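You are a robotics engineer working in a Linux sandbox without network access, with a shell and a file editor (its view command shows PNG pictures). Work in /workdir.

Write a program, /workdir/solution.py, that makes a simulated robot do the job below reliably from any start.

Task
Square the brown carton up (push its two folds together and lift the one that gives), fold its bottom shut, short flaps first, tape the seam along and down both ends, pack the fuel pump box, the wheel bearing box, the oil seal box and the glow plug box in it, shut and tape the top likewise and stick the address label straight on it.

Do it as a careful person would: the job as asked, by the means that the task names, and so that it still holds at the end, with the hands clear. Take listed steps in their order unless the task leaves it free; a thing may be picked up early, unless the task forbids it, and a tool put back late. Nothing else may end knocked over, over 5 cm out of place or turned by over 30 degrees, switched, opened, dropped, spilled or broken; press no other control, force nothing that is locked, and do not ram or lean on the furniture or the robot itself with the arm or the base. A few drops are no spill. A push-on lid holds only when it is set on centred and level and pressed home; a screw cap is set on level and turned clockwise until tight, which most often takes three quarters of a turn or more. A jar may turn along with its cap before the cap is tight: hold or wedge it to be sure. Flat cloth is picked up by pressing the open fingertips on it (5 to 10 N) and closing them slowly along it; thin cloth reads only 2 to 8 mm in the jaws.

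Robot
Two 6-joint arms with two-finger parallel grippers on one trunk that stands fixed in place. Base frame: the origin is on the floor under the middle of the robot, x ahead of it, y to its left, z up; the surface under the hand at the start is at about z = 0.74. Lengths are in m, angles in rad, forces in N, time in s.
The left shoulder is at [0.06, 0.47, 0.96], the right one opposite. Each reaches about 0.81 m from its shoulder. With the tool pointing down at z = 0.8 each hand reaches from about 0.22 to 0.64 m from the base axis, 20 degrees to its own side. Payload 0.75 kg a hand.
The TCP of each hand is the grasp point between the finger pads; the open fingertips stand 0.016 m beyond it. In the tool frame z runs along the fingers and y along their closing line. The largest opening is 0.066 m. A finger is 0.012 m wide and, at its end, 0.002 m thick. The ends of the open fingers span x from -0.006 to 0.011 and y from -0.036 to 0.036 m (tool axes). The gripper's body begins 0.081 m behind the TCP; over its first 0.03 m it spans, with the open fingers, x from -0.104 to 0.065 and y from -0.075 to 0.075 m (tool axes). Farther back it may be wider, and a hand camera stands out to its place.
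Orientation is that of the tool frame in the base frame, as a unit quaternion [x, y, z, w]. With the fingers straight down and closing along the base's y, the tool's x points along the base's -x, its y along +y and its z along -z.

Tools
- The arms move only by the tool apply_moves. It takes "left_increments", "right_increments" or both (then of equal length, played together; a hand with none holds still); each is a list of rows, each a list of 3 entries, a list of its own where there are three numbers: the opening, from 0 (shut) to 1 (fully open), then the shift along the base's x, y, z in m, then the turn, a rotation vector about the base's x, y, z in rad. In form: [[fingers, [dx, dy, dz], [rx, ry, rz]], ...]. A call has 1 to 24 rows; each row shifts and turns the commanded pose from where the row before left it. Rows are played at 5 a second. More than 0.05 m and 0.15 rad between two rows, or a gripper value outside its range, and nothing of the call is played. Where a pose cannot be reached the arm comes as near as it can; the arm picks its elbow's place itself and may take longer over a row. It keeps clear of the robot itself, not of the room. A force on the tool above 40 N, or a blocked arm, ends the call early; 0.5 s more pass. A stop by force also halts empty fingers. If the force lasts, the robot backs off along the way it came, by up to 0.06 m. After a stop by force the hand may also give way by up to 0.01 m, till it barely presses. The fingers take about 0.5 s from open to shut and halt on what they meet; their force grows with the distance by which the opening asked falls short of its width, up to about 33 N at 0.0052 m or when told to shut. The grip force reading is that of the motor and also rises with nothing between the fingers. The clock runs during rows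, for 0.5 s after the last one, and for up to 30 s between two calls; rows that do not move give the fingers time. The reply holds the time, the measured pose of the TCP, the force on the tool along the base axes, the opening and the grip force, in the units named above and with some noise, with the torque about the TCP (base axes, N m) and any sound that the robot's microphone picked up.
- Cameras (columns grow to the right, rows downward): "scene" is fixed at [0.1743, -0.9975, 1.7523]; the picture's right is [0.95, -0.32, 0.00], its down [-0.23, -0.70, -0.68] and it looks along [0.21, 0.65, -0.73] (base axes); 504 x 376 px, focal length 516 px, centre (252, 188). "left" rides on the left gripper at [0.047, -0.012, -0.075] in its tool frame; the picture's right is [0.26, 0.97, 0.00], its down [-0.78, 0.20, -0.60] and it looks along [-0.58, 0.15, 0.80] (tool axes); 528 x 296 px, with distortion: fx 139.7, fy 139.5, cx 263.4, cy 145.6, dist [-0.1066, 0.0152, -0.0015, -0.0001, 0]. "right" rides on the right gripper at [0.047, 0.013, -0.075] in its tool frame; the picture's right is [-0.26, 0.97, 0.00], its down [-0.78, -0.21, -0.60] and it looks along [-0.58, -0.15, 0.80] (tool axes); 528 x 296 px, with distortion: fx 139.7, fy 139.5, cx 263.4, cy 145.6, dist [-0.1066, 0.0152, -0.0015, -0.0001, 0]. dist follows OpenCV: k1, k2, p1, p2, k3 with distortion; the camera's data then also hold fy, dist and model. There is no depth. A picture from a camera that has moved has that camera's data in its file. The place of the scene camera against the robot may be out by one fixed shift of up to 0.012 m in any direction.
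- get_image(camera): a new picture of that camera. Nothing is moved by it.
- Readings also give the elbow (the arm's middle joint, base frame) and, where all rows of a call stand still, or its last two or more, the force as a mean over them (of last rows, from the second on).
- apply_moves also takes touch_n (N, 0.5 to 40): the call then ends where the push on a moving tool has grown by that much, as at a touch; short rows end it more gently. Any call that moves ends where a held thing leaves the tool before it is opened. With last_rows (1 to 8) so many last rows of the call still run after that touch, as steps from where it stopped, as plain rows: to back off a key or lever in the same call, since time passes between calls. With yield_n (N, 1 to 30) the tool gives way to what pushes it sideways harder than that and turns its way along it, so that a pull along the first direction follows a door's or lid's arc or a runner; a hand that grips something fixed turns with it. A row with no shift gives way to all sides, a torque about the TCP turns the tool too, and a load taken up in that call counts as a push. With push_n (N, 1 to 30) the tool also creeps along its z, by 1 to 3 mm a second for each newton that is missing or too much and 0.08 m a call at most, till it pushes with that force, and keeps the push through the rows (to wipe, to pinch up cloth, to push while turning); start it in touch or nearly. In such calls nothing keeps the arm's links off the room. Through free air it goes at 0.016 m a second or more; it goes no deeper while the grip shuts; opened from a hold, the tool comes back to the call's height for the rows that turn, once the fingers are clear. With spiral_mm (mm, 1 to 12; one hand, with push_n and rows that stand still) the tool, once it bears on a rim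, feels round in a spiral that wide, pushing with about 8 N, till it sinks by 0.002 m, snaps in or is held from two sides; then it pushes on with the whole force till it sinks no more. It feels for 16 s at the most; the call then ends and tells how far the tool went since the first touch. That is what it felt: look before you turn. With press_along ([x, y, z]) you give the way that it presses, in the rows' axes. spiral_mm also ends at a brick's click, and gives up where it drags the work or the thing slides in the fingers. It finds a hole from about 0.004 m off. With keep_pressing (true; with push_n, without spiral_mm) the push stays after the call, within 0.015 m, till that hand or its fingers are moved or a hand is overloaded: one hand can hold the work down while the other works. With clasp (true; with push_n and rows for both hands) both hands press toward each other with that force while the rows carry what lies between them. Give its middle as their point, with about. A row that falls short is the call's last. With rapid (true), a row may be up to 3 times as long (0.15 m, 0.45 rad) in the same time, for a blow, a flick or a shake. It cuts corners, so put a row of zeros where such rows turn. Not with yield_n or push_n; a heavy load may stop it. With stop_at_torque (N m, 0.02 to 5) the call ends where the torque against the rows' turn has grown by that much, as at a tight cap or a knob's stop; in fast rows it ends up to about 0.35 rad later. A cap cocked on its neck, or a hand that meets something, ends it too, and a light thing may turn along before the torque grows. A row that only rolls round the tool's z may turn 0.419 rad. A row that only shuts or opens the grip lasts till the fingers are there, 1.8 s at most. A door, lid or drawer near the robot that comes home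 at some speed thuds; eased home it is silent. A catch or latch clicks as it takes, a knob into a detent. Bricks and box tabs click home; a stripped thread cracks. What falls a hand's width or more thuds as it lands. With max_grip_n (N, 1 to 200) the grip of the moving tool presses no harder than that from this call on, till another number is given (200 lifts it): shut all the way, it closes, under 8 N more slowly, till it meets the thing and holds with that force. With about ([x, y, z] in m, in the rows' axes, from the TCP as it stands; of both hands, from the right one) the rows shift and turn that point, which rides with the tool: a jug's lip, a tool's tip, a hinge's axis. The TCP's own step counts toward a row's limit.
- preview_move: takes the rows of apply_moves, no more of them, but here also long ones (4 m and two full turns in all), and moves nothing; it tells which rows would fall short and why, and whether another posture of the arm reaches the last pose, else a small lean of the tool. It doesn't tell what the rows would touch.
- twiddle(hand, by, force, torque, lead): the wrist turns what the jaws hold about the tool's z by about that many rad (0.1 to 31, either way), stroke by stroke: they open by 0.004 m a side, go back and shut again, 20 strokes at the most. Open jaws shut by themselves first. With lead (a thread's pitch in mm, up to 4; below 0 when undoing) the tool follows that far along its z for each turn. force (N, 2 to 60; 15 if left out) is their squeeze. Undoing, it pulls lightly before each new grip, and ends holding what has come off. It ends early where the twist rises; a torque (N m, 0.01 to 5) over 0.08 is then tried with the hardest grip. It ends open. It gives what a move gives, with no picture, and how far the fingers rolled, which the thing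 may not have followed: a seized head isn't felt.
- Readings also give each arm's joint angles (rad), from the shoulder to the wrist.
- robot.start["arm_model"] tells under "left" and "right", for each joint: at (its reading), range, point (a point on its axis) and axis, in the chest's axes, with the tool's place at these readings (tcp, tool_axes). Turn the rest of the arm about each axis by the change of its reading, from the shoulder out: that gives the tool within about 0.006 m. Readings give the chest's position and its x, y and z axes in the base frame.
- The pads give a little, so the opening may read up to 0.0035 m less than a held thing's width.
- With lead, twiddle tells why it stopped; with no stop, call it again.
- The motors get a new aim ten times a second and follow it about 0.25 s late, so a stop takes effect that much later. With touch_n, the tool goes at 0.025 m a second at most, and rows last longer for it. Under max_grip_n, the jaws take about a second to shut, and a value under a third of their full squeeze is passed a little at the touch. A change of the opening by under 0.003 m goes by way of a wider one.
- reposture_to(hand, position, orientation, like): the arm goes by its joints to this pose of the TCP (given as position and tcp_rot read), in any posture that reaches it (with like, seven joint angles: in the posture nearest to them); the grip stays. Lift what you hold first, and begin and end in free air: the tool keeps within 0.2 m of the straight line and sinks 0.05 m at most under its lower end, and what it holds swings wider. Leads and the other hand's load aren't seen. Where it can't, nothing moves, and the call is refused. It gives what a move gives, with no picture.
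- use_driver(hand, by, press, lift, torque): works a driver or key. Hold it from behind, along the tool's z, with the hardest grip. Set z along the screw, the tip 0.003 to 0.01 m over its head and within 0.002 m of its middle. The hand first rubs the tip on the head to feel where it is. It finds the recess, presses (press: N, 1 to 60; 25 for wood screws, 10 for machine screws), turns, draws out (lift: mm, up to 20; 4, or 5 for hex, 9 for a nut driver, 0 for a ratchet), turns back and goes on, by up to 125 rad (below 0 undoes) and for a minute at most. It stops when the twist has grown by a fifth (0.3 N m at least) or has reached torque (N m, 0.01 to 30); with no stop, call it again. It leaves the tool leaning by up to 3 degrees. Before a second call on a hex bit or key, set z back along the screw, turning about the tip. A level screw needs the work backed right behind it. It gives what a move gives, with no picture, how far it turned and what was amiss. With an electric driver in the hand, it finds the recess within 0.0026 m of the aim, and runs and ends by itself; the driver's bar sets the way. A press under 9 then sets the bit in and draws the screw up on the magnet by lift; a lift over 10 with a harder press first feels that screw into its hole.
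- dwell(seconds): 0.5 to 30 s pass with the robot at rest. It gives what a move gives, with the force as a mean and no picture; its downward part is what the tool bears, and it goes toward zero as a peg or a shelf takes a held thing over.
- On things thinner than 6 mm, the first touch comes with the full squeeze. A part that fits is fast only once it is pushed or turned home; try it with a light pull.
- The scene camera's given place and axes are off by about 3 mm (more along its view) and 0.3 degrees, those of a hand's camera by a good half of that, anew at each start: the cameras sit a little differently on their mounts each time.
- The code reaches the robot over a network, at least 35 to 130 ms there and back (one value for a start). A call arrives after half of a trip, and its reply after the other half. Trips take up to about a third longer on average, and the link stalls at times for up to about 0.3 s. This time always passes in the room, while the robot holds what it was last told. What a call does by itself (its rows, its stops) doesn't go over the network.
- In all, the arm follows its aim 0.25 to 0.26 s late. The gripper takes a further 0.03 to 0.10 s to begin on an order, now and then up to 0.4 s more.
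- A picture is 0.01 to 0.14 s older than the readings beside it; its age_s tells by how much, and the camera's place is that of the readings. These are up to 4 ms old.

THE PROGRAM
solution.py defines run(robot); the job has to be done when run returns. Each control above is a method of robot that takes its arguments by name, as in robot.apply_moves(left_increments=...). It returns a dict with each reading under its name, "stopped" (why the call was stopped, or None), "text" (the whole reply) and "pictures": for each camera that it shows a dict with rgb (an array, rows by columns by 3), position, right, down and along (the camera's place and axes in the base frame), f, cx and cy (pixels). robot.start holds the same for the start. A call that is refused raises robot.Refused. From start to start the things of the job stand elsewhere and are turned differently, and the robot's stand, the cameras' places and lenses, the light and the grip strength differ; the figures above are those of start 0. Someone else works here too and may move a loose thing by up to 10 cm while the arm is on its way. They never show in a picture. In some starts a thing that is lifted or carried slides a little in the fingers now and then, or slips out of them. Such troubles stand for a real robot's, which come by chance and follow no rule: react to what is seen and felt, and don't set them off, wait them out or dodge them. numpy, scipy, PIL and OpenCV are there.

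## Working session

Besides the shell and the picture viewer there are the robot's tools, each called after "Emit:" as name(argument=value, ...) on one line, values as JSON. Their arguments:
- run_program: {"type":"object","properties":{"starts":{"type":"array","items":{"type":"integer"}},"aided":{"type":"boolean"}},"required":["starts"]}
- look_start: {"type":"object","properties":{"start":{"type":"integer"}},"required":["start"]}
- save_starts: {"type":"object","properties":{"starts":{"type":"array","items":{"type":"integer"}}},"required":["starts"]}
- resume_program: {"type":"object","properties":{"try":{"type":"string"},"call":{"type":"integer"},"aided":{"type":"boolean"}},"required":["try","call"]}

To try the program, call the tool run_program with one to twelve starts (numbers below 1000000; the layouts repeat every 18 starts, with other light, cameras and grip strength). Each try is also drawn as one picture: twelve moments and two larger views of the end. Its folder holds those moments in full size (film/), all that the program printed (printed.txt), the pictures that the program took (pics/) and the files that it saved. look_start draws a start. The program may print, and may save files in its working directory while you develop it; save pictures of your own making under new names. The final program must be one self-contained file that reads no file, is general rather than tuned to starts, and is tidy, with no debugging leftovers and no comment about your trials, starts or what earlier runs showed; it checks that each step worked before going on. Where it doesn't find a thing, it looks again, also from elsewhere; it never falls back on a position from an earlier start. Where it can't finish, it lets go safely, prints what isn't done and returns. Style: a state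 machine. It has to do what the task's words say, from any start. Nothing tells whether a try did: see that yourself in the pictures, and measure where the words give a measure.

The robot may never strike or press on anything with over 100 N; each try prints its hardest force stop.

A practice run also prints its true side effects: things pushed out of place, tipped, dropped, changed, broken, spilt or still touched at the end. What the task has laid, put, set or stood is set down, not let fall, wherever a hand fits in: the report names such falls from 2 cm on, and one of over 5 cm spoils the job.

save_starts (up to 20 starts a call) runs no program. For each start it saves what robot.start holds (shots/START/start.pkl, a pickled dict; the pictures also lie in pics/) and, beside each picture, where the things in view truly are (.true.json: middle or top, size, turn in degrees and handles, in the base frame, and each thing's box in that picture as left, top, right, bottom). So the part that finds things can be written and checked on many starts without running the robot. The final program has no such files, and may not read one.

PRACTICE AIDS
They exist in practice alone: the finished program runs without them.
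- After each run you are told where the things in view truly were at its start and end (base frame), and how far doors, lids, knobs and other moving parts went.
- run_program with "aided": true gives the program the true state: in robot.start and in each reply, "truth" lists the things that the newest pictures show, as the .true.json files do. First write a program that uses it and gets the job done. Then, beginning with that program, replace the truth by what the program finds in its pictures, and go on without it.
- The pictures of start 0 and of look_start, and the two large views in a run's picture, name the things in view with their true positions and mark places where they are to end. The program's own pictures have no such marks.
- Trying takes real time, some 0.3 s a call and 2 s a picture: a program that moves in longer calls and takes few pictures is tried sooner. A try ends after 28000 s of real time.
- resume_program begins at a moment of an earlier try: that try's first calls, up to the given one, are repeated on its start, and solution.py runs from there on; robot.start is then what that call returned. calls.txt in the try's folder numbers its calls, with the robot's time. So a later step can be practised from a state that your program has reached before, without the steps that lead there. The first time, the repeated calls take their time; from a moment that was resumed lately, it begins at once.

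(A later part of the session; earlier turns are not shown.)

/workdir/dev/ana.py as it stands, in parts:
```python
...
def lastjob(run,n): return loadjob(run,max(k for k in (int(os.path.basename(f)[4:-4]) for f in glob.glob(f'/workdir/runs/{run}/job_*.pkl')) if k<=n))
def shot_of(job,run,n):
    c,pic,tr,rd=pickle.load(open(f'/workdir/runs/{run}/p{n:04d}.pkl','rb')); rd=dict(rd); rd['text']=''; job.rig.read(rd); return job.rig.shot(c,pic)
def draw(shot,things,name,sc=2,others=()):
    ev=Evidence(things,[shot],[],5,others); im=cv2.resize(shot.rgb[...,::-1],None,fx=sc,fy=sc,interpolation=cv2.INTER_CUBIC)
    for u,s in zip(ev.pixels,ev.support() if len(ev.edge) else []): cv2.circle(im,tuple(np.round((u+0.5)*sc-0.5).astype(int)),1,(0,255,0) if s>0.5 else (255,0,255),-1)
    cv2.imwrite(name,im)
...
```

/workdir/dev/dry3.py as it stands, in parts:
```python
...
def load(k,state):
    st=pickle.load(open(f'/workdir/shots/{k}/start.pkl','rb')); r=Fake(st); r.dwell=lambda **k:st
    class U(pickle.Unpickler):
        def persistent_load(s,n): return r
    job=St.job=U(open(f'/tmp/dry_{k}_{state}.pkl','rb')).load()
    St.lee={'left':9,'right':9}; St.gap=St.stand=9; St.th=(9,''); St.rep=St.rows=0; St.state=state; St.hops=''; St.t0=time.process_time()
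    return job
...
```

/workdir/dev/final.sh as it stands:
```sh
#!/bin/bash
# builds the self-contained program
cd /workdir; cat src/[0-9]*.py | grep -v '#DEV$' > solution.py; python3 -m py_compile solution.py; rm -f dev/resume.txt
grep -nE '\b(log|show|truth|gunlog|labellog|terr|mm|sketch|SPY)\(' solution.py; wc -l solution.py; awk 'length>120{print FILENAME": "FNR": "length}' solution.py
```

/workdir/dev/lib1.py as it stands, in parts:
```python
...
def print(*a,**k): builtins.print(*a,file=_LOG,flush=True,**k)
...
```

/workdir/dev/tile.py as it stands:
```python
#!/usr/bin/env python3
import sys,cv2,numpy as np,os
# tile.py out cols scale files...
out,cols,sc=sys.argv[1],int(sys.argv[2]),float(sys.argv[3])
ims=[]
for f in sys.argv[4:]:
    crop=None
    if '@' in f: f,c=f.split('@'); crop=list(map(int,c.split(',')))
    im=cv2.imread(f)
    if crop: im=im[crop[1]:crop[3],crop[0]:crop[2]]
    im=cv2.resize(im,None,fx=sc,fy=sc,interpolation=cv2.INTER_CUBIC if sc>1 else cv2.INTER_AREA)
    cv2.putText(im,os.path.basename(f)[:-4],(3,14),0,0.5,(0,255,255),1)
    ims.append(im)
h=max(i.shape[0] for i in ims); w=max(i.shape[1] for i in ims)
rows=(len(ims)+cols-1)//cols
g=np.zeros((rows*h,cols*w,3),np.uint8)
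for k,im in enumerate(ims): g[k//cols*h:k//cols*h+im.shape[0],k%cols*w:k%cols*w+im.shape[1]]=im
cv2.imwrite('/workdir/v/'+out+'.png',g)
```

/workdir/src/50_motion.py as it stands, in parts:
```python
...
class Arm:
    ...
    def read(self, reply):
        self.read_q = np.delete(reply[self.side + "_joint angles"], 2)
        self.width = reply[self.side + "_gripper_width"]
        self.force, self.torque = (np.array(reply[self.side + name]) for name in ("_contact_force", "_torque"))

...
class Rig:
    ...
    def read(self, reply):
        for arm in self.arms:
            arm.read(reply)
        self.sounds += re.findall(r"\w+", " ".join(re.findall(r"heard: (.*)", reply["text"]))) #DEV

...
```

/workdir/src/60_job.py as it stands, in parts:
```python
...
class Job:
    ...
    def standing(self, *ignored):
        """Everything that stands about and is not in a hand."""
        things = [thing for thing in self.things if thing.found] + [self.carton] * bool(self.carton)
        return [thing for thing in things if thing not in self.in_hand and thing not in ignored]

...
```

```bash
cd /workdir; cat src/65_pack.py src/66_label.py src/67_recover.py
```

```text
    # -------- packing

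    def berth(self, box):
        """The right hand's frame for a box in the carton: two stacks, one at either end."""
        frame, order = self.carton.frame(), self.boxes.index(box)
        for side in (1, -1) if order < 2 else (-1, 1):
            course = frame[:3, 0] * side
            spot = pose((place(frame) + course * (0.046 if order == 1 else 0.05)) * FLAT, yawed(azimuth(course)))
            under = apply(spot, level(patch(*box.size[:2]), 0))
            floor = max([BENCH + 2 * CARD] + [other.top() for other in self.packed
                                              if distance_to(other.blocks())(under + Z * other.top()).min() < 0.001])
            if floor + box.size[2] < BRIM:
                return tip_at(place(spot) + Z * (floor + box.size[2] - BITE), leaning(azimuth(course), PACKING, 180))
        raise Trouble(f"no room for the {box.name} in the carton")

    def picks(self, box, frame, ease):
        """Merit, arm and grip for each way to lift a box from a place, the best first."""
        standing = box.size[2] > box.size[0]
        tilts, offsets = ((35, 45, 55), [0]) if standing else ((0, 15, 30, 40), (0, 0.016, -0.016))
        grips = box.grips(tilts, (0, 180), offsets)
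        picks = [(ease[arm](frame @ grip) - 5 * norm(place(grip)[:2]), arm, grip) for arm in ease for grip in grips]
        return sorted((pick for pick in picks if pick[0] > 0.1), key=first, reverse=True)

    def spots(self, box, keep_clear=()):
        """Free places on the bench for a box, the nearest first."""
        room, rim = self.room(box), level(border(max(box.size[0], box.size[2]), box.size[1]), 0.015)
        for point in sorted(patch(0.4, 1.1, (0.46, -0.21), 35), key=lambda point: norm(point - box.x[:2])):
            on_bench = point[0] > self.edge + 0.055 and point[1] < self.left_end
            if on_bench and all(norm(point - other) > 0.18 for other in keep_clear):
                spots = [pose((*point, BENCH), yawed(turn)) for turn in range(0, box.symmetry, 30)]
                yield from (spot for spot in spots if room(apply(spot, rim)).min() > 0.015)

    def next_hop(self, box, keep_clear=()):
        """The arm, its grip on a box and the box's next frame on the bench, or no frame if it can go right in.

        keep_clear: the box is only to get away from these points."""
        right, ease = self.right, {arm: arm.ease(box, OPENING) for arm in self.rig.arms}
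        goals, turns = [box.grips([PACKING], [180]), box.grips((20, 30, 40), [0])], [np.eye(4)]
        merit, grip = max(((ease[right](box.frame() @ grip), grip) for grip in goals[0]), key=first)
        if box.size[2] > box.size[0]:
            goals, turns = [[]], [pose(Z * box.size[0] / 2, spin(Y * rad(angle))) @ pose(Z * -box.size[2] / 2)
                                  for angle in (90, -90)]
        elif keep_clear:
            goals = [[]]
        elif merit > 0.4:
            return right, grip, None
        picks = self.picks(box, box.frame(), ease)
        for onward in goals * bool(picks):
            best = (0.1, None)
            for spot in self.spots(box, keep_clear):
                limit = max((ease[right](spot @ grip) for grip in onward), default=1) - 0.4
                for (merit, arm, grip), turn in product(picks, turns):
                    if min(merit, limit) > best[0]:
                        hop = min(merit, limit, ease[arm](spot @ turn @ grip)), (arm, grip, spot @ turn)
                        best = max(best, hop, key=first)
                if best[0] > 0.5:
                    break
            if best[1]:
                return best[1]

    def draw_near(self, box):
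        """Drags a box that no hand can lift to where one can. Tells whether there was a way to."""
        start, room = box.frame(), self.room(box)
        ease = {arm: arm.ease(box, OPENING) for arm in self.rig.arms}
        if self.picks(box, start, ease):
            return False
        touches = []
        for arm in self.rig.arms:
            rating, toward = arm.ease(box, 0), azimuth(place(start) - SHOULDERS[arm.side]) - box.x[2]
            for turn, tilt, roll in product((0, 15, -15, 30, -30), (15, 30, 38, 45), (0, 90, -90)):
                grip = tip_at(Z * box.size[2], leaning(toward + turn, tilt, roll))
                touches.append((rating(start @ grip), rating, arm, grip))
        touches = sorted(touches, key=first)[-12:]
        rim = apply(start, level(border(*box.size[:2]), 0.015))
        for way in (heading(toward) * length for length in np.arange(0.04, 0.2, 0.02) for toward in range(0, 360, 30)):
            goal = shifted(start, way)
            free = min(room(rim + way * share).min() for share in np.linspace(0.1, 1, 10)) > 0.008
            if free and goal[0, 3] > self.edge + 0.055 and any(pick[0] > 0.5 for pick in self.picks(box, goal, ease)):
                merit, arm, grip = max(((min(merit, rating(goal @ grip)), arm, grip)
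                                        for merit, rating, arm, grip in touches), key=first)
                if merit > 0.3:
                    log('   drag',box.name,arm.side,mm(way),'tilt%.0f'%deg(np.arccos(-grip[2,2])),merit) #DEV
                    arm.fingers(0.0)
                    self.drag(arm, box, grip, goal)
                    return True
        return False

    def pick(self, arm, box, grip):
        """Lifts a box off the bench. Tells whether it was still where it had been seen."""
        arm.travel(raised(box.frame() @ grip, 0.07), box.frame() @ grip, wrist=1)
        if not self.still_there(box, arm.side):
            return False
        arm.move(raised(box.frame() @ grip, 0.028))
        arm.settle()
        if not self.still_there(box, arm.side):
            return False
        hold = box.frame() @ grip
        arm.move(raised(hold, 0.02))
        arm.move(hold, speed=0.05)
        arm.settle()
        arm.fingers(0.0)
        self.in_hand.add(box)
        arm.take(apply(box.frame(), level(patch(*box.size[:2], count=3), box.size[2] / 2)), box.size[2] * 0.6)
        arm.shift(Z * 0.04, speed=0.06)
        self.check_hold(arm, box)
        return True

    def check_hold(self, arm, box):
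        if not -0.005 < arm.width - box.size[1] < 0.003:
            raise Trouble(f"the {box.name} is not in the {arm.side} hand")

    def set_down(self, arm, box, grip, goal):
        arm.move(raised(goal, 0.008), speed=0.06)
        arm.settle(Z, 0.002)
        self.check_hold(arm, box)
        arm.feel(-Z, 0.016, force=3)
        frame = arm.frame @ inv(grip)
        if frame[2, 2] < 0.5:
            frame = pose(apply(frame, Z * box.size[2] / 2) * FLAT, yawed(azimuth(frame[:3, 1]) - 90))
            box.lay(box.size[::-1])
        box.put(frame)
        arm.release(min((box.size[1] + 0.014) / OPENING, 1.0))
        self.in_hand.remove(box)

    def pack(self):
        """Takes the next box a step on: into the carton, or to where the right hand can take it from."""
        waiting = [box for box in self.boxes if box not in self.packed]
        if not waiting:
            return "fold_short"
        for arm in self.rig.arms:
            arm.grip = 1.0
            self.park(arm)
        box, hop, busy = waiting[0], self.next_hop(waiting[0]), [waiting[0].x[:2], HANDOVER]
        if not hop and self.draw_near(box):
            return "pack"
        for gap, other in sorted(((norm(other.x[:2] - busy, axis=1).min(), other) for other in waiting[1:]), key=first):
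            if not hop and gap < 0.16:
                box, hop = other, self.next_hop(other, busy)
        if not hop:
            raise Trouble(f"no way to bring the {waiting[0].name} to the carton")
        arm, grip, spot = hop
        log('   hop',box.name,arm.side,'tilt%.0f'%deg(np.arccos(-grip[2,2])),spot is not None and mm(place(spot))) #DEV
        if not self.pick(arm, box, grip):
            return "pack"
        if spot is None:
            self.stow(box, grip)
        else:
            arm.travel(raised(spot @ grip, 0.04), spot @ grip)
            self.set_down(arm, box, grip, spot @ grip)
            arm.shift(Z * 0.07)
            self.find_again(box, arm.side)
        return "pack"

    def stow(self, box, grip):
        right = self.right
        right.travel(raised(self.berth(box), 0.19), self.berth(box))
        self.follow(self.look("right", "left", "scene"), corner=1, flaps=2)
        right.move(raised(self.berth(box), 0.1))
        right.settle()
        self.set_down(right, box, grip, self.berth(box))
        right.shift(Z * 0.03, speed=0.05)
        right.move(raised(self.berth(box), 0.16))
        shots = self.look("right")
        self.follow(shots + self.look("scene"), corner=1, flaps=2)
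        if not locate(box, shots, [self.carton], box.x, 0.03):
            self.in_hand.add(box)
            raise Trouble(f"the {box.name} is not seen in its place in the carton")
        log('   packed',box.name,terr(box),'%.2f'%box.quality,mm(apply(inv(self.carton.frame()),place(box.frame())))) #DEV
        self.packed.append(box)

    def find_fallen(self, box, shots):
        """Finds a box that is not where it was meant to be: on the bench, or else in the carton."""
        if not locate_fallen(box, shots, self.standing(box), [BENCH] + [other.top() for other in self.packed]):
            raise Trouble(f"the {box.name} is not in sight")
        inside = (np.abs(apply(inv(self.carton.frame()), place(box.frame()))[:2]) < (LENGTH / 2, WIDTH / 2)).all()
        if inside and box.top() < BRIM:
            self.packed.append(box)
        self.in_hand.remove(box)

    # -------- labelling

    def take_label(self):
        """Pinches the label's free edge and peels it off the feeder."""
        feeder, arm, depth = self.feeder, self.left, HeldLabel.PINCH

        def pinch(inward, height=0.0):
            edge = apply(feeder.frame(), (0, inward - feeder.LABEL[1] / 2, feeder.HEIGHT + height))
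            return tip_at(edge, leaning(feeder.x[2] + 90, 60, 90))

        self.park(self.right)
        arm.grip = 0.45
        arm.travel(pinch(-0.03, 0.05), pinch(-0.02), pinch(depth), pinch(depth, 0.1))
        if not self.still_there(feeder, "left", "scene"):
            return "take_label"
        arm.move(pinch(-0.02))
        arm.settle()
        arm.move(pinch(depth), speed=0.04)
        arm.settle()
        arm.fingers(0.0)
        arm.move(pinch(depth, 0.03), pinch(depth - 0.01, 0.11), speed=0.04)
        arm.take(apply(HeldLabel(arm).frame(), level(patch(0.06, 0.11, count=3), 0)), 0.025)
        labellog(self,'peeled') #DEV
        return "lay_label"

    def on_label(self, along, height):
        """A point given from where the label's middle is to lie."""
        return apply(self.carton.frame(), self.address + vec(along, 0, TOP + height))

    def over_label(self, along, height):
        return tip_at(self.on_label(along, height), leaning(azimuth(self.carton.frame()[:3, 0]), 20, 180))

    def lay_label(self):
        """Lets the label's free end down on the carton first and lays it from there."""
        carton, left, right, label = self.carton, self.left, self.right, HeldLabel(self.left)

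        def laying():
            tool, end = leaning(azimuth(-carton.frame()[:3, 0]), 62, 90), Feeder.LABEL[1] / 2 - label.PINCH
            way = (-0.022, 0.095), (-0.022, 0.078), (-0.016, 0.055), (-0.008, 0.04), (-0.003, 0.025), (0, 0.008)
            return [tip_at(self.on_label(end + along, height), tool) @ inv(label.slip()) for along, height in way]

        for along in np.arange(0, 0.04, 0.005):
            self.address = vec(along, -0.026, 0)
            if left.posture_for(laying())[1] > 1.14:
                break
        left.travel(*laying())
        right.grip = 0.75
        right.travel(self.over_label(-0.09, 0.11), self.over_label(-0.05, 0))
        shots = self.look("right", "scene")
        self.follow(shots, shift=0.005, turn=2, corner=0.5)
        label.believe(vec(0.004, 0.004, 5, 3))
        label.quality = fit([label], shots, [label], (20, 8), [carton]).quality()
        log('   held label',label.x,label.quality,label.likeness(shots,[])); [sketch(x,[label],f'label{i}.png') for i,x in enumerate(shots)] #DEV
        if label.quality < 0.33 or label.likeness(shots, []) < 0.4:
            raise Trouble("the label is not in the left hand")
        left.move(laying()[1], speed=0.04)
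        left.settle()
        left.move(*laying()[2:], speed=0.04)
        labellog(self,'laid') #DEV
        return "press_label"

    def press_label(self):
        """The right hand pats the label down toward the left one, pins it while that lets go, and pats the rest."""
        left, right, course = self.left, self.right, self.carton.frame()[:3, 0]

        def pat(spots):
            right.move(*[self.over_label(along, height) for along in spots
                         for height in (0.009, -0.011, -0.011, 0.009, 0.009)], speed=0.07)

        right.move(self.over_label(-0.05, 0.015))
        right.settle()
        pat(np.arange(-0.05, 0.005, 0.0125))
        right.press(-Z * 12, aim=self.over_label(0, 0))
        left.grip, left.cargo = 0.25, left.cargo[:0]
        left.shift(Z * 0.005)
        left.fingers(0.25)
        left.move(shifted(left.aim, course * 0.03), shifted(left.aim, course * 0.06 + Z * 0.03), speed=0.04)
        labellog(self,'free') #DEV
        self.park(left)
        right.let_up(Z * 0.012)
        pat(np.arange(0.0125, 0.055, 0.0125))
        right.grip = 0.2
        pat(np.arange(0.05, -0.055, -0.0125))
        right.grip = 1.0
        right.shift(Z * 0.1)
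        labellog(self,'done') #DEV
        return "check_label"

    def check_label(self):
        carton, label, shots = self.carton, Label("address label"), self.look("right", "scene")
        self.follow(shots, corner=0.5)
        label.floor = place(carton.frame())[2] + TOP
        found = locate(label, shots, [], place(carton.frame()), 0.12)
        log('   label',label.quality,terr(label),mm(apply(inv(carton.frame()),place(label.frame()))),wrap(label.x[2] - azimuth(carton.frame()[:3, 0]), 90)) #DEV
        if not found or abs(wrap(label.x[2] - azimuth(carton.frame()[:3, 0]), 90)) > 6:
            raise Trouble("the label does not lie straight on the carton")
        self.park(self.right)
        return "done"
    # -------- when a step fails

    def recover(self):
        """Frees the hands, finds out where things are now and names the step to go on with."""
        right = self.right
        if self.failed == "lift" and right.width > 0.0006:
            self.lower(right)
        for arm in self.rig.arms:
            arm.back_off()
        if len(right.cargo) and self.gun in self.in_hand:
            self.park(self.left)
            return "put_gun_back"
        if len(right.cargo) and self.carton and self.carton.hanging:
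            if self.failed == "square_up":
                right.travel(SHOWN)
            return self.failed
        if len(self.left.cargo) and self.failed == "lay_label" and self.visits["lay_label"] % 2:
            return "lay_label"
        for arm in self.rig.arms:
            if len(arm.cargo):
                self.lower(arm)
            self.park(arm)
        if self.failed == "survey":
            return "survey"
        if not self.carton or self.carton.hanging and self.failed != "stand_up":
            self.carton = None
            self.search(self.flat)
            return "lay_out"
        shots = list(self.roam())
        self.find_carton(shots)
        for box in self.boxes:
            if box in self.in_hand:
                self.find_fallen(box, shots)
            elif box not in self.packed:
                locate(box, shots, self.standing(box))
        if self.gun in self.in_hand:
            self.search(self.gun)
            self.in_hand.remove(self.gun)
        return RESUME.get(self.failed, self.failed)

    def find_carton(self, shots):
        carton = self.carton
        if carton.hanging:
            frame, carton.hanging = carton.frame(), False
            carton.put(pose(place(frame) * FLAT + Z * (BENCH + HINGES[LEFT] + FLAP), yawed(azimuth(frame[:3, 0]))))
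        bent = carton.flaps[UPPER] > 70
        if self.failed in ("fold_long", "shut", "take_gun"):
            carton.flaps[UPPER, bent] = 55
        self.follow(shots, shift=0.025, turn=10, corner=2, flaps=20)
        self.follow(shots, corner=1.5, flaps=6)

    def lower(self, arm):
        """Sets down what a hand holds on whatever is under it, and lets go."""
        with suppress(Trouble):
            arm.feel(-Z, 0.35, force=4, step=0.005)
        arm.release(min(arm.width / OPENING + 0.3, 1.0))
        arm.back_off()

    def give_up(self):
        for arm in self.rig.arms:
            with suppress(Trouble):
                arm.back_off()
                if len(arm.cargo):
                    self.lower(arm)
                self.park(arm)
        steps = {"square the carton up": self.carton and not self.carton.hanging,
                 "fold and tape its bottom": self.seams > 0,
                 **{f"pack the {box.name}": box in self.packed for box in self.boxes},
                 "fold and tape its top": self.seams > 1, "stick the label straight on it": False}
        print("Not done:", ", ".join(step for step, done in steps.items() if not done))
        return "done"

    def advance(self, state):
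        """Runs one state and names the next."""
        self.visits[state] += 1
        if self.visits[state] > VISITS.get(state, 6):
            return "give_up"
        try:
            return getattr(self, state)()
        except Trouble as trouble:
            print(f"{state}: {trouble}")
            log('TROUBLE',state,trouble); show('',*self.rig.arms); truth('trouble','scene','left','right') #DEV
            self.failed = self.failed if state == "recover" else state
            return "recover"


def run(robot):
    job, state = Job(robot), "survey"
    while state != "done":
        state = job.advance(state)
```

```bash
cd /workdir; dev/final.sh; cat dev/harness.py; cat dev/ana.py; cat dev/sub.py; cat dev/brief.py
```

```text
2253 solution.py
solution.py: 654: 123
solution.py: 656: 121
solution.py: 1517: 125
solution.py: 1573: 122
solution.py: 1841: 125
# ======== DEV HARNESS ========
import pickle, os, builtins, time, traceback, json, sys
_LOG=open('log.txt','w')
def log(*a): builtins.print(*a,file=_LOG,flush=True)
def fm(v,d=0): return '('+','.join(f'{x:.{d}f}' for x in v)+')'
def mm(v): return fm(np.asarray(v)*1000)
class Spy:
    def __init__(s,robot,n=0):
        s.r=robot; s.n=n; s.start=robot.start; s.Refused=robot.Refused; s.last=robot.start; s.truth={}; s.rig=None; s.calls=[]; s.verbose=False; s.deep=0; s.tc=None; s.seen={}
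        s.note(robot.start)
    def note(s,r):
        s.fresh={t['name']:t for t in r.get('truth',[]) or []}; s.truth.update(s.fresh)
    def __getattr__(s,name):
        if name not in('apply_moves','get_image','reposture_to','dwell','preview_move'): raise AttributeError(name)
        f=getattr(s.r,name)
        def call(**k):
            try: r=f(**k)
            except s.Refused as e: log('   REFUSED',name,str(e)[:200]); raise
            s.n+=1
            if name=='get_image':
                s.note(r); c=k['camera']
                pickle.dump((c,r['pictures'][c],r.get('truth'),{a:v for a,v in s.last.items() if a not in('pictures','truth')}),open(f'p{s.n:04d}.pkl','wb'))
            else:
                s.last=r
                for l in r['text'].split('\n'):
                    if not re.match(r"(time_s|left_|right_|chest |(left|right) joints allow|heard: (rip, )*rip$)",l): log(f'      NOTE #{s.n}',l[:220])
                if s.rig:
                    for a in s.rig.arms:
                        if name=='reposture_to' and k['hand']==a.side or a.side+'_increments' in k:
                            s.calls.append((s.n,name,a.side,a.command,a.trend.copy(),a.trim.copy(),a.aim_q-a.offsets.x,dict(a.loads),np.delete(r[a.side+'_joint angles'],2),r[a.side+'_contact_force'],r[a.side+'_torque'],r['time_s']))
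            return r
        return call
def show(tag,*arms):
    for a in arms:
        sh,sw=difference(a.aim,a.frame); log(f'{tag} #{SPY.n} {a.side[0]} {mm(place(a.frame))} e{mm(sh)} r{fm(deg(sw))} F{fm(a.force)} w{a.width*1000:.1f} lee{leeway(a.q):.2f}')
class _P(pickle.Pickler):
    def persistent_id(s,o):
        if isinstance(o,Spy): return 'SPY'
        if isinstance(o,type) and globals().get(o.__name__) is o: return o.__name__
class _U(pickle.Unpickler):
    def persistent_load(s,n): return globals()[n]
WALLS=('front','right','back','left')
def terr(t):
    n={'tape gun':'red tape gun'}.get(t.name,t.name); d=SPY.truth.get(n)
    if isinstance(t,FlatCarton):
        if 'brown carton back wall' not in SPY.truth or 'brown carton left wall' not in SPY.truth: return '?'
        a,b=[np.array(SPY.truth[f'brown carton {n} wall']['centre']) for n in('left','back')]; u=unit((b-a)*FLAT); x=vec(*(a+u*0.11)[:2],azimuth(u))
    elif d is None: return '?'
    else: x=vec(*d['centre'][:2],d['yaw'])
    return '(%.0f,%.0f,%.0f)'%(*(t.x-x)[:2]*1000,wrap((t.x-x)[2],t.symmetry))
def true_carton(things,guess=None):
    """true carton in its own numbering: UPPER = bottom flaps"""
    from scipy.optimize import least_squares
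    c=Carton(np.eye(4),SPY.__dict__.get('th',2.0)); c.hanging=False; c.x[7:]=SPY.__dict__.get('fl',0); parts=[]
    for n,t in things.items():
        w=n.split()
        if n=='brown carton' and 'centre' in t: parts.append((0,None,t))
        elif n.startswith('brown carton') and 'now' in t:
            k=WALLS.index(w[2])
            if w[3]=='wall': parts.append((k,None,t)); c.x[6]=180-t['now'] if k==2 else t['now']
            else: e=int(w[3]=='top'); parts.append((k,e,t)); c.flaps[e,k]=t['now']
    SPY.th,SPY.fl=c.x[6],c.x[7:].copy()
    if len(parts)<3: return None
    def res(x):
        c.put(pose(x[:3],spin(x[3:]))); m=c.walls()[0]
        return np.concatenate([(m[k] if e is None else c.flap_point(k,FLAP/2,end=e))-t['centre'] for k,e,t in parts])
    best=min((least_squares(res,np.r_[parts[0][2]['centre'],r]) for r in (vec(1.2,-1.2,-1.2),vec(0,0,2.5),vec(1.5,2.6,0))),key=lambda r:r.cost); res(best.x); c.n=len(parts)
    return c
def cstr(c):
    f=c.frame(); return f"o{mm(place(f))} az{azimuth(f[:3,0]):.0f} w{fm(f[:3,2],2)} th{c.x[6]:.0f} U{fm(c.flaps[0])} L{fm(c.flaps[1])}"
def truth(tag='',*cams):
    d={}
    for c in cams or ('scene',): SPY.get_image(camera=c); d.update(SPY.fresh)
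    c=true_carton(d); log(f'   TRUTH {tag} #{SPY.n}',c and cstr(c)); return c
def mark(job,state):
    with open(f'job_{SPY.n}.pkl','wb') as f: _P(f).dump((job,state,SPY.truth))
    log(f"=== {state} at call {SPY.n} t={SPY.last['time_s']:.0f} cpu={time.process_time()-T0:.0f}")
    pickle.dump(SPY.calls,open('calls.pkl','wb'))
def begin(robot):
    global SPY,T0
    T0=time.process_time(); SPY=Spy(robot)
    if os.path.exists('/workdir/dev/resume.txt'):
        t,n=open('/workdir/dev/resume.txt').read().split(); SPY.n=int(n)
        job,state,SPY.truth=_U(open(f'/workdir/runs/{t}/job_{n}.pkl','rb')).load()
    else:
        pickle.dump(robot.start,open('start.pkl','wb')); job,state=Job(SPY),'survey'
    SPY.rig=job.rig; job.rig.read(robot.start)
    for k,v in Job(SPY).__dict__.items(): job.__dict__.setdefault(k,v)
    job.__dict__.setdefault('left_end',0.2); job.rig.__dict__.setdefault('gains',{c:np.ones(3) for c in job.rig.mounts})
    return job,state
def report(job):
    log('  ',' '.join(f"{t.name[:4]} {getattr(t,'quality',0):.2f}{terr(t)}" for t in job.things)); log('  ',*[fm(deg(a.offsets.x),1) for a in job.rig.arms])

def cerr(job):
    """tracker against truth"""
    c=job.carton; t=true_carton(SPY.seen)
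    if t is None: return 'no truth'
    if getattr(job,'upright',False):
        t.put(t.frame()@pose(axes=spin(X*np.pi))); t.x[6]=180-t.x[6]; t.x[7:]=t.flaps[::-1][:,[2,1,0,3]].ravel().copy()
    if t.frame()[:3,0]@c.frame()[:3,0]<0: t.put(t.frame()@pose(axes=spin(Z*np.pi))); t.x[7:]=t.flaps[:,[2,3,0,1]].ravel().copy()
    sh,sw=difference(t.frame(),c.frame()); SPY.tc=t
    return f"{cstr(t)} | q{getattr(c,'quality',0):.2f} e{mm(sh)} r{fm(deg(sw))} th{c.x[6]-t.x[6]:+.0f} U{fm(c.flaps[0]-t.flaps[0])}"
def instrument():
    look,follow,again=Job.look,Job.follow,Job.find_again
    def look2(s,*cams):
        out=[]
        for c in cams: out+=look(s,c); SPY.seen.update(SPY.fresh)
        SPY.shots=out; return out
    def follow2(s,*a,**k):
        c=s.carton; prior=(c.frame(),c.x[6:].copy()); r=follow(s,*a,**k); log(f'  follow #{SPY.n}',cerr(s))
        t=getattr(SPY,'tc',None); SPY.seen={}
        with open(f'f{SPY.n:04d}.pkl','wb') as f: _P(f).dump((prior,a,k,t and (t.frame(),t.x[6:].copy()),[(x.rgb,) for x in []],[(a.offsets.x,) for a in s.rig.arms],{n:m.x for n,m in s.rig.mounts.items()}))
        return r
    def again2(s,t,*a,**k):
        d=again(s,t,*a,**k); SPY.seen={}; log(f'  again #{SPY.n} {t.name} moved {d*1000:.0f} q{t.quality:.2f} at{mm(t.x[:2])}{t.x[2]:.0f} err{terr(t)}'); return d
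    Job.look,Job.follow,Job.find_again=look2,follow2,again2
    def wrapm(name):
        f=getattr(Arm,name)
        def g(s,*a,**k):
            top=not getattr(SPY,'deep',0); SPY.deep=getattr(SPY,'deep',0)+1
            try: r=f(s,*a,**k)
            finally: SPY.deep-=1
            if top and SPY.verbose: show(f'    {name}:{sys._getframe(1).f_lineno-Job.__init__.__code__.co_firstlineno}',s)
            return r
        setattr(Arm,name,g)
    for n in ('move','shift','fingers','settle','feel','touch','press','travel','let_up','release'): wrapm(n)
def steps(robot,stop=(),verbose=(),skip=None,go_on=True,limit=200):
    job,state=begin(robot); instrument(); state=skip or state
    try:
        n=0
        while state!='done' and state not in stop and (n:=n+1)<limit:
            SPY.verbose=state in verbose; nx=job.advance(state)
            if nx=='recover' and not go_on: mark(job,nx); break
            if state=='survey': SPY.seen={}; report(job); log('   edge',job.edge)
            state=nx; mark(job,state)
    except Trouble as e:
        log('TROUBLE',state,e); show('',*job.rig.arms); truth('trouble','scene','left','right')
    if job.rig.sounds: log('sounds',set(job.rig.sounds))
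    return job

def gunerr(job):
    t=SPY.seen.get('red tape gun'); g=job.held_gun; f=g.frame()
    if not t: return 'gun not seen'
    c=np.array(t['centre']); h=np.array(t['handles'][0]); ec=c-apply(f,(0,0,0.029)); eh=h-apply(f,Gun.HANDLE-X*0.007)
    r=apply(f,Gun.ROLLER)+ec+(ec-eh)*1.5; tc=true_carton(SPY.seen) if len(SPY.seen)>3 else None
    cf=(tc or job.carton).frame() if not getattr(job,'upright',False) else job.carton.frame(); l=apply(inv(cf),r)-Z*0.0523
    return f"x{mm(g.x[:3])}{fm(g.x[3:])} truth-est centre{mm(axes(job.carton.frame()).T@ec)} handle{mm(axes(job.carton.frame()).T@eh)} tilt{t.get('tilt')} roller in carton{mm(l)} "+(f'o{mm(place(tc.frame()))}' if tc else '')
def gunlog(job,tag):
    job.look('left','scene'); log('   GUN',tag,f'#{SPY.n}',gunerr(job).split('roller in')[-1],'T%.2f'%(job.right.torque@job.carton.frame()[:3,1]),'w%.1f'%(job.right.width*1000),job.rig.sounds.count('rip'),set(job.rig.sounds)); SPY.seen={}
_fg=Job.follow_gun
def _fg2(s,*a,**k):
    r=_fg(s,*a,**k); log(f'  follow_gun #{SPY.n}',gunerr(s)); SPY.seen={}
    for i,x in enumerate(SPY.shots): sketch(x,[s.held_gun],f'gun{SPY.n}_{i}.png',s.standing())
    return r
Job.follow_gun=_fg2
def sketch(shot,things,name,others=(),sc=2):
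    ev=Evidence(things,[shot],[],5,others); im=cv2.resize(shot.rgb[...,::-1],None,fx=sc,fy=sc,interpolation=cv2.INTER_CUBIC)
    for u,s in zip(ev.pixels,ev.support() if len(ev.edge) else []): cv2.circle(im,tuple(np.round((u+0.5)*sc-0.5).astype(int)),1,(0,255,0) if s>0.5 else (255,0,255),-1)
    cv2.imwrite(name,im)
def labellog(job,tag):
    SPY.seen={}; job.look('right','scene'); t=SPY.seen.get('address label'); a=job.left
    log('   LABEL',tag,f'#{SPY.n}',t and f"in tool{mm(apply(inv(a.frame),t['centre']))} in carton{mm(apply(inv(job.carton.frame()),t['centre']))} yaw{t['yaw']} tilt{t.get('tilt')} size{mm(t['size'])}",'w%.1f'%(a.width*1000),'F'+fm(a.force)); SPY.seen={}
import sys
import glob,pickle,os
src=''.join(open(f).read() for f in sorted(glob.glob('/workdir/src/[0-9]*.py')))
h=open('/workdir/dev/harness.py').read().replace("_LOG=open('log.txt','w')","_LOG=sys.stdout")
exec(src+h)
class U(_U):
    def persistent_load(s,n): return None if n=='SPY' else globals()[n]
def loadjob(run,n):
    j=U(open(f'/workdir/runs/{run}/job_{n}.pkl','rb')).load()[0]; j.rig.__dict__.setdefault('gains',{c:np.ones(3) for c in j.rig.mounts}); return j
def lastjob(run,n): return loadjob(run,max(k for k in (int(os.path.basename(f)[4:-4]) for f in glob.glob(f'/workdir/runs/{run}/job_*.pkl')) if k<=n))
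def shot_of(job,run,n):
    c,pic,tr,rd=pickle.load(open(f'/workdir/runs/{run}/p{n:04d}.pkl','rb')); rd=dict(rd); rd['text']=''; job.rig.read(rd); return job.rig.shot(c,pic)
def draw(shot,things,name,sc=2,others=()):
    ev=Evidence(things,[shot],[],5,others); im=cv2.resize(shot.rgb[...,::-1],None,fx=sc,fy=sc,interpolation=cv2.INTER_CUBIC)
    for u,s in zip(ev.pixels,ev.support() if len(ev.edge) else []): cv2.circle(im,tuple(np.round((u+0.5)*sc-0.5).astype(int)),1,(0,255,0) if s>0.5 else (255,0,255),-1)
    cv2.imwrite(name,im)
def truecarton(run,n):
    f=pickle.load(open(f'/workdir/runs/{run}/f{n:04d}.pkl','rb'))
    t=Carton(np.eye(4),0); t.x[6:]=f[3][1]; t.hanging=False; t.put(f[3][0]); return t
def sub(f,a,b,n=1):
    f='/workdir/src/'+[x for x in __import__('os').listdir('/workdir/src') if x.startswith(f)][0] if not f.startswith('/') else f
    s=open(f).read(); assert a in s,(f,a); open(f,'w').write(s.replace(a,b) if n==0 else s.replace(a,b,n))
def cut(f,a,b,new):
    f='/workdir/src/'+[x for x in __import__('os').listdir('/workdir/src') if x.startswith(f)][0] if not f.startswith('/') else f
    s=open(f).read(); i=s.index(a); j=s.index(b,i+1) if b else len(s); open(f,'w').write(s[:i]+new+s[j:])
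"""one line a start, with troubles"""
import glob,os,re,sys
n=sys.argv[1] if len(sys.argv)>1 else sorted(os.listdir('/workdir/runs'))[-1][:3]
for d in sorted(glob.glob(f'/workdir/runs/{n}_*'),key=lambda d:int(d.split('start')[-1])):
    L=open(d+'/log.txt').read().split('\n'); st=[l.split() for l in L if l.startswith('===')]; k=int(d.split('start')[-1])
    g=lambda p:[m.group(1) for l in L if (m:=re.search(p,l))]
    print(os.path.basename(d),f'L{k%18}',st and ' '.join(st[-1][1:]),'| hops',len(g('( hop )')),'drag',len(g('( drag )')),'wide',len(g('( wide )')),'| tape',[t.count('.') for t in g(r'^   tape (\S+)')],'| label',g(r'^   label .*\) (\S{1,5})'),'| down',[max([int(x) for x in g(r'down\? \w+ '+w+r'.*,(-?\d+)\)')],default=None) for w in('a short','the first','the second','the seam')])
    last=''
    for l in L:
        if l.startswith('==='): last=l.split()[4]
        if l.startswith('TROUBLE'): print('     @'+last,l[8:150])
    p=open(d+'/printed.txt').read()
    if 'Traceback' in p or 'Not done' in p: print('    ',p.strip().split('\n')[-1][:200])
```

```bash
cd /workdir; ls runs | tail -20; grep -n "fallen" -A1 runs/093_start16/log.txt | head -60
```

```text
085_start9
086_start3
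087_start3
088_start3
089_start2
090_start10
091_start10
092_start6
093_start0
093_start1
093_start11
093_start12
093_start14
093_start15
093_start16
093_start17
093_start2
093_start5
093_start8
093_start9
86:   fallen fuel pump box (0.085, 0.052, 0.04) 0.74 0.56 (486,183) 47.63348376403619
87:   fallen fuel pump box (0.04, 0.052, 0.085) 0.74 0.32 (486,183) 47.63348376403619
88:   fallen fuel pump box (0.085, 0.04, 0.052) 0.74 0.45 (482,187) 47.316549558579084
89-=== pack at call 445 t=625 cpu=46
--
108:   fallen fuel pump box (0.085, 0.052, 0.04) 0.74 0.45 (355,45) 134.6602836015042
109:   fallen fuel pump box (0.04, 0.052, 0.085) 0.74 0.38 (355,51) 148.32459101060843
110:   fallen fuel pump box (0.085, 0.04, 0.052) 0.74 0.40 (355,44) 145.07833866114973
111-=== pack at call 536 t=747 cpu=57
```

```bash
cd /workdir; sed -n 70,135p runs/093_start16/log.txt | cut -c1-200
```

```text
bent #378 l (382,-59,896) e(-5,-3,4) r(0,-1,-1) F(2,-3,-0) w2.8 lee0.37
bent #378 r (351,-310,887) e(1,0,2) r(0,0,-0) F(0,-0,6) w2.6 lee0.69
   TRUTH bent #381 o(401,-198,792) az-30 w(0.00,0.00,-1.00) th87 U(90,90,90,90) L(-34,1,-46,-1)
  follow #387 o(402,-198,792) az150 w(0.00,-0.00,1.00) th93 U(-17,-1,-24,1) L(90,90,90,90) | q0.58 e(-7,4,-0) r(-0,-0,-0) th+0 U(0,1,1,-1)
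=== pack at call 387 t=547 cpu=38
   hop fuel pump box left tilt15 (346,10,740)
  again #391 fuel pump box moved 1 q0.48 at(491,181)49 err(-3,2,-1)
  again #395 fuel pump box moved 0 q0.47 at(492,181)49 err(-2,2,-1)
      NOTE #400 stopped in row 2 (left hand): the held thing left the tool; the commanded pose is now the measured one
TROUBLE pack a move was cut short (stopped in row 2 (left hand): the held thing left the tool; the commanded pose is now the measured one)
 #400 l (485,172,823) e(0,0,0) r(0,0,0) F(2,-1,-0) w0.0 lee0.46
 #400 r (360,-270,1033) e(0,-0,3) r(-0,-0,-0) F(-2,-1,-0) w66.0 lee0.92
   TRUTH trouble #403 o(402,-198,792) az-30 w(-0.00,-0.00,-1.00) th87 U(90,90,90,90) L(-17,1,-24,-1)
=== recover at call 403 t=571 cpu=42
  follow #430 no truth
  follow #430 no truth
   fallen fuel pump box (0.085, 0.052, 0.04) 0.74 0.56 (486,183) 47.63348376403619
   fallen fuel pump box (0.04, 0.052, 0.085) 0.74 0.32 (486,183) 47.63348376403619
   fallen fuel pump box (0.085, 0.04, 0.052) 0.74 0.45 (482,187) 47.316549558579084
=== pack at call 445 t=625 cpu=46
   hop fuel pump box left tilt15 (346,10,740)
  again #447 fuel pump box moved 2 q0.48 at(488,182)47 err(-2,2,-1)
  again #448 fuel pump box moved 0 q0.47 at(487,182)47 err(-3,2,-1)
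  again #450 fuel pump box moved 1 q0.47 at(488,181)47 err(-2,1,-1)
  again #471 fuel pump box moved 2 q0.50 at(343,15)150 err(-3,4,-1)
=== pack at call 471 t=666 cpu=50
   hop fuel pump box right tilt10 False
  again #475 fuel pump box moved 5 q0.45 at(341,10)150 err(-5,-1,-1)
  again #476 fuel pump box moved 0 q0.45 at(341,10)150 err(-5,-1,-1)
  again #482 fuel pump box moved 0 q0.48 at(341,10)150 err(-5,-1,-1)
      NOTE #491 stopped in row 10 (right hand): the held thing left the tool; the commanded pose is now the measured one
TROUBLE pack a move was cut short (stopped in row 10 (right hand): the held thing left the tool; the commanded pose is now the measured one)
 #491 l (326,449,1029) e(-4,-1,-1) r(-0,0,-0) F(-1,-1,0) w65.6 lee0.91
 #491 r (355,60,993) e(0,0,0) r(0,0,0) F(-2,-1,0) w0.0 lee0.60
   TRUTH trouble #494 o(402,-198,793) az-30 w(0.00,0.00,-1.00) th87 U(90,90,90,90) L(-17,1,-24,-1)
=== recover at call 494 t=693 cpu=52
  follow #521 no truth
  follow #521 no truth
   fallen fuel pump box (0.085, 0.052, 0.04) 0.74 0.45 (355,45) 134.6602836015042
   fallen fuel pump box (0.04, 0.052, 0.085) 0.74 0.38 (355,51) 148.32459101060843
   fallen fuel pump box (0.085, 0.04, 0.052) 0.74 0.40 (355,44) 145.07833866114973
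=== pack at call 536 t=747 cpu=57
   hop fuel pump box left tilt15 (346,10,740)
  again #538 fuel pump box moved 2 q0.43 at(353,43)132 err(-9,6,-3)
  again #539 fuel pump box moved 0 q0.43 at(353,43)132 err(-9,6,-3)
  again #545 fuel pump box moved 18 q0.36 at(344,58)214 err(-18,21,79)
  again #546 fuel pump box moved 1 q0.34 at(344,59)212 err(-18,22,77)
=== pack at call 546 t=760 cpu=60
   hop fuel pump box left tilt0 (346,10,740)
  again #550 fuel pump box moved 24 q0.48 at(365,48)301 err(-4,4,-0)
  again #551 fuel pump box moved 0 q0.48 at(365,48)301 err(-4,4,-0)
=== pack at call 551 t=774 cpu=63
   hop oil seal box left tilt0 (506,167,740)
  again #555 oil seal box moved 1 q0.56 at(412,80)20 err(-5,3,-0)
  again #561 oil seal box moved 0 q0.52 at(412,80)21 err(-5,3,1)
  again #577 oil seal box moved 2 q0.59 at(507,169)-1 err(-4,3,-1)
=== pack at call 577 t=809 cpu=64
   hop fuel pump box right tilt10 False
  again #581 fuel pump box moved 1 q0.47 at(366,49)300 err(-3,5,-1)
  again #587 fuel pump box moved 0 q0.46 at(366,49)300 err(-3,5,-1)
  follow #597 o(402,-198,792) az150 w(-0.00,0.00,1.00) th93 U(-17,-1,-24,1) L(90,90,90,90) | q0.43 e(-7,3,-0) r(0,0,-0) th+0 U(-0,1,2,-0)
  follow #612 o(402,-198,793) az150 w(-0.00,0.00,1.00) th93 U(-17,-1,-24,1) L(90,90,90,90) | q0.53 e(-5,2,-0) r(0,0,0) th-0 U(-1,1,1,-0)
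   packed fuel pump box (-7,3,-1) 0.55 (54,-2,-47)
=== pack at call 612 t=852 cpu=67
   hop wheel bearing box right tilt30 (346,-367,740)
  again #616 wheel bearing box moved 3 q0.55 at(324,96)-1 err(-5,1,-1)
```

```bash
cd /workdir; cat > /tmp/a.py <<'E'
exec(open('/workdir/dev/ana.py').read())
import glob
run='093_start16'
ns=sorted(int(os.path.basename(f)[1:5]) for f in glob.glob(f'runs/{run}/p0*.pkl'))
ns=[n for n in ns if 536<n<550]; print(ns)
j=lastjob(run,537); b=j.boxes[0]; print(b.x,b.size)
fs=[]
for n in ns[:6]:
    s=shot_of(j,run,n); tr=pickle.load(open(f'runs/{run}/p{n:04d}.pkl','rb'))[2]
    t=[t for t in tr if t['name']=='fuel pump box']
    print(n,s.side,t and (t[0]['centre'],t[0]['yaw'],t[0].get('tilt'),t[0]['size']))
    draw(s,[b],f'/tmp/w{n}.png',others=j.standing(b)); fs.append(f'/tmp/w{n}.png')
print(' '.join(fs)); open('/tmp/fs','w').write(' '.join(fs))
E
python3 /tmp/a.py && python3 dev/tile.py /tmp/t.png 2 0.8 $(cat /tmp/fs)
```

```text
[538, 539, 545, 546]
[3.55073213e-01 4.45863263e-02 1.34660284e+02] [0.085 0.052 0.04 ]
538 left ([0.362, 0.037, 0.775], -45.0, 23, [0.085, 0.052, 0.04])
539 left ([0.362, 0.037, 0.775], -45.0, 23, [0.085, 0.052, 0.04])
545 left ([0.362, 0.037, 0.775], -45.0, 23, [0.085, 0.052, 0.04])
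546 left ([0.362, 0.037, 0.775], -45.0, 23, [0.085, 0.052, 0.04])
/tmp/w538.png /tmp/w539.png /tmp/w545.png /tmp/w546.png
```

View /tmp/t.png

```text
The path /tmp/t.png does not exist. Please provide a valid path.
```

```bash
cd /workdir; cat dev/tile.py; ls /tmp/*.png v/ | tail -5; ls -t /tmp/*.png v/* | head -3
```

```text
#!/usr/bin/env python3
import sys,cv2,numpy as np,os
# tile.py out cols scale files...
out,cols,sc=sys.argv[1],int(sys.argv[2]),float(sys.argv[3])
ims=[]
for f in sys.argv[4:]:
    crop=None
    if '@' in f: f,c=f.split('@'); crop=list(map(int,c.split(',')))
    im=cv2.imread(f)
    if crop: im=im[crop[1]:crop[3],crop[0]:crop[2]]
    im=cv2.resize(im,None,fx=sc,fy=sc,interpolation=cv2.INTER_CUBIC if sc>1 else cv2.INTER_AREA)
    cv2.putText(im,os.path.basename(f)[:-4],(3,14),0,0.5,(0,255,255),1)
    ims.append(im)
h=max(i.shape[0] for i in ims); w=max(i.shape[1] for i in ims)
rows=(len(ims)+cols-1)//cols
g=np.zeros((rows*h,cols*w,3),np.uint8)
for k,im in enumerate(ims): g[k//cols*h:k//cols*h+im.shape[0],k%cols*w:k%cols*w+im.shape[1]]=im
cv2.imwrite('/workdir/v/'+out+'.png',g)
t1.png
t2.png
u0.png
u1.png
u2.png
/tmp/w546.png
/tmp/w545.png
/tmp/w539.png
```

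```bash
cd /workdir; python3 dev/tile.py t 2 0.7 /tmp/w538.png /tmp/w545.png
```

```text
(no output)
```

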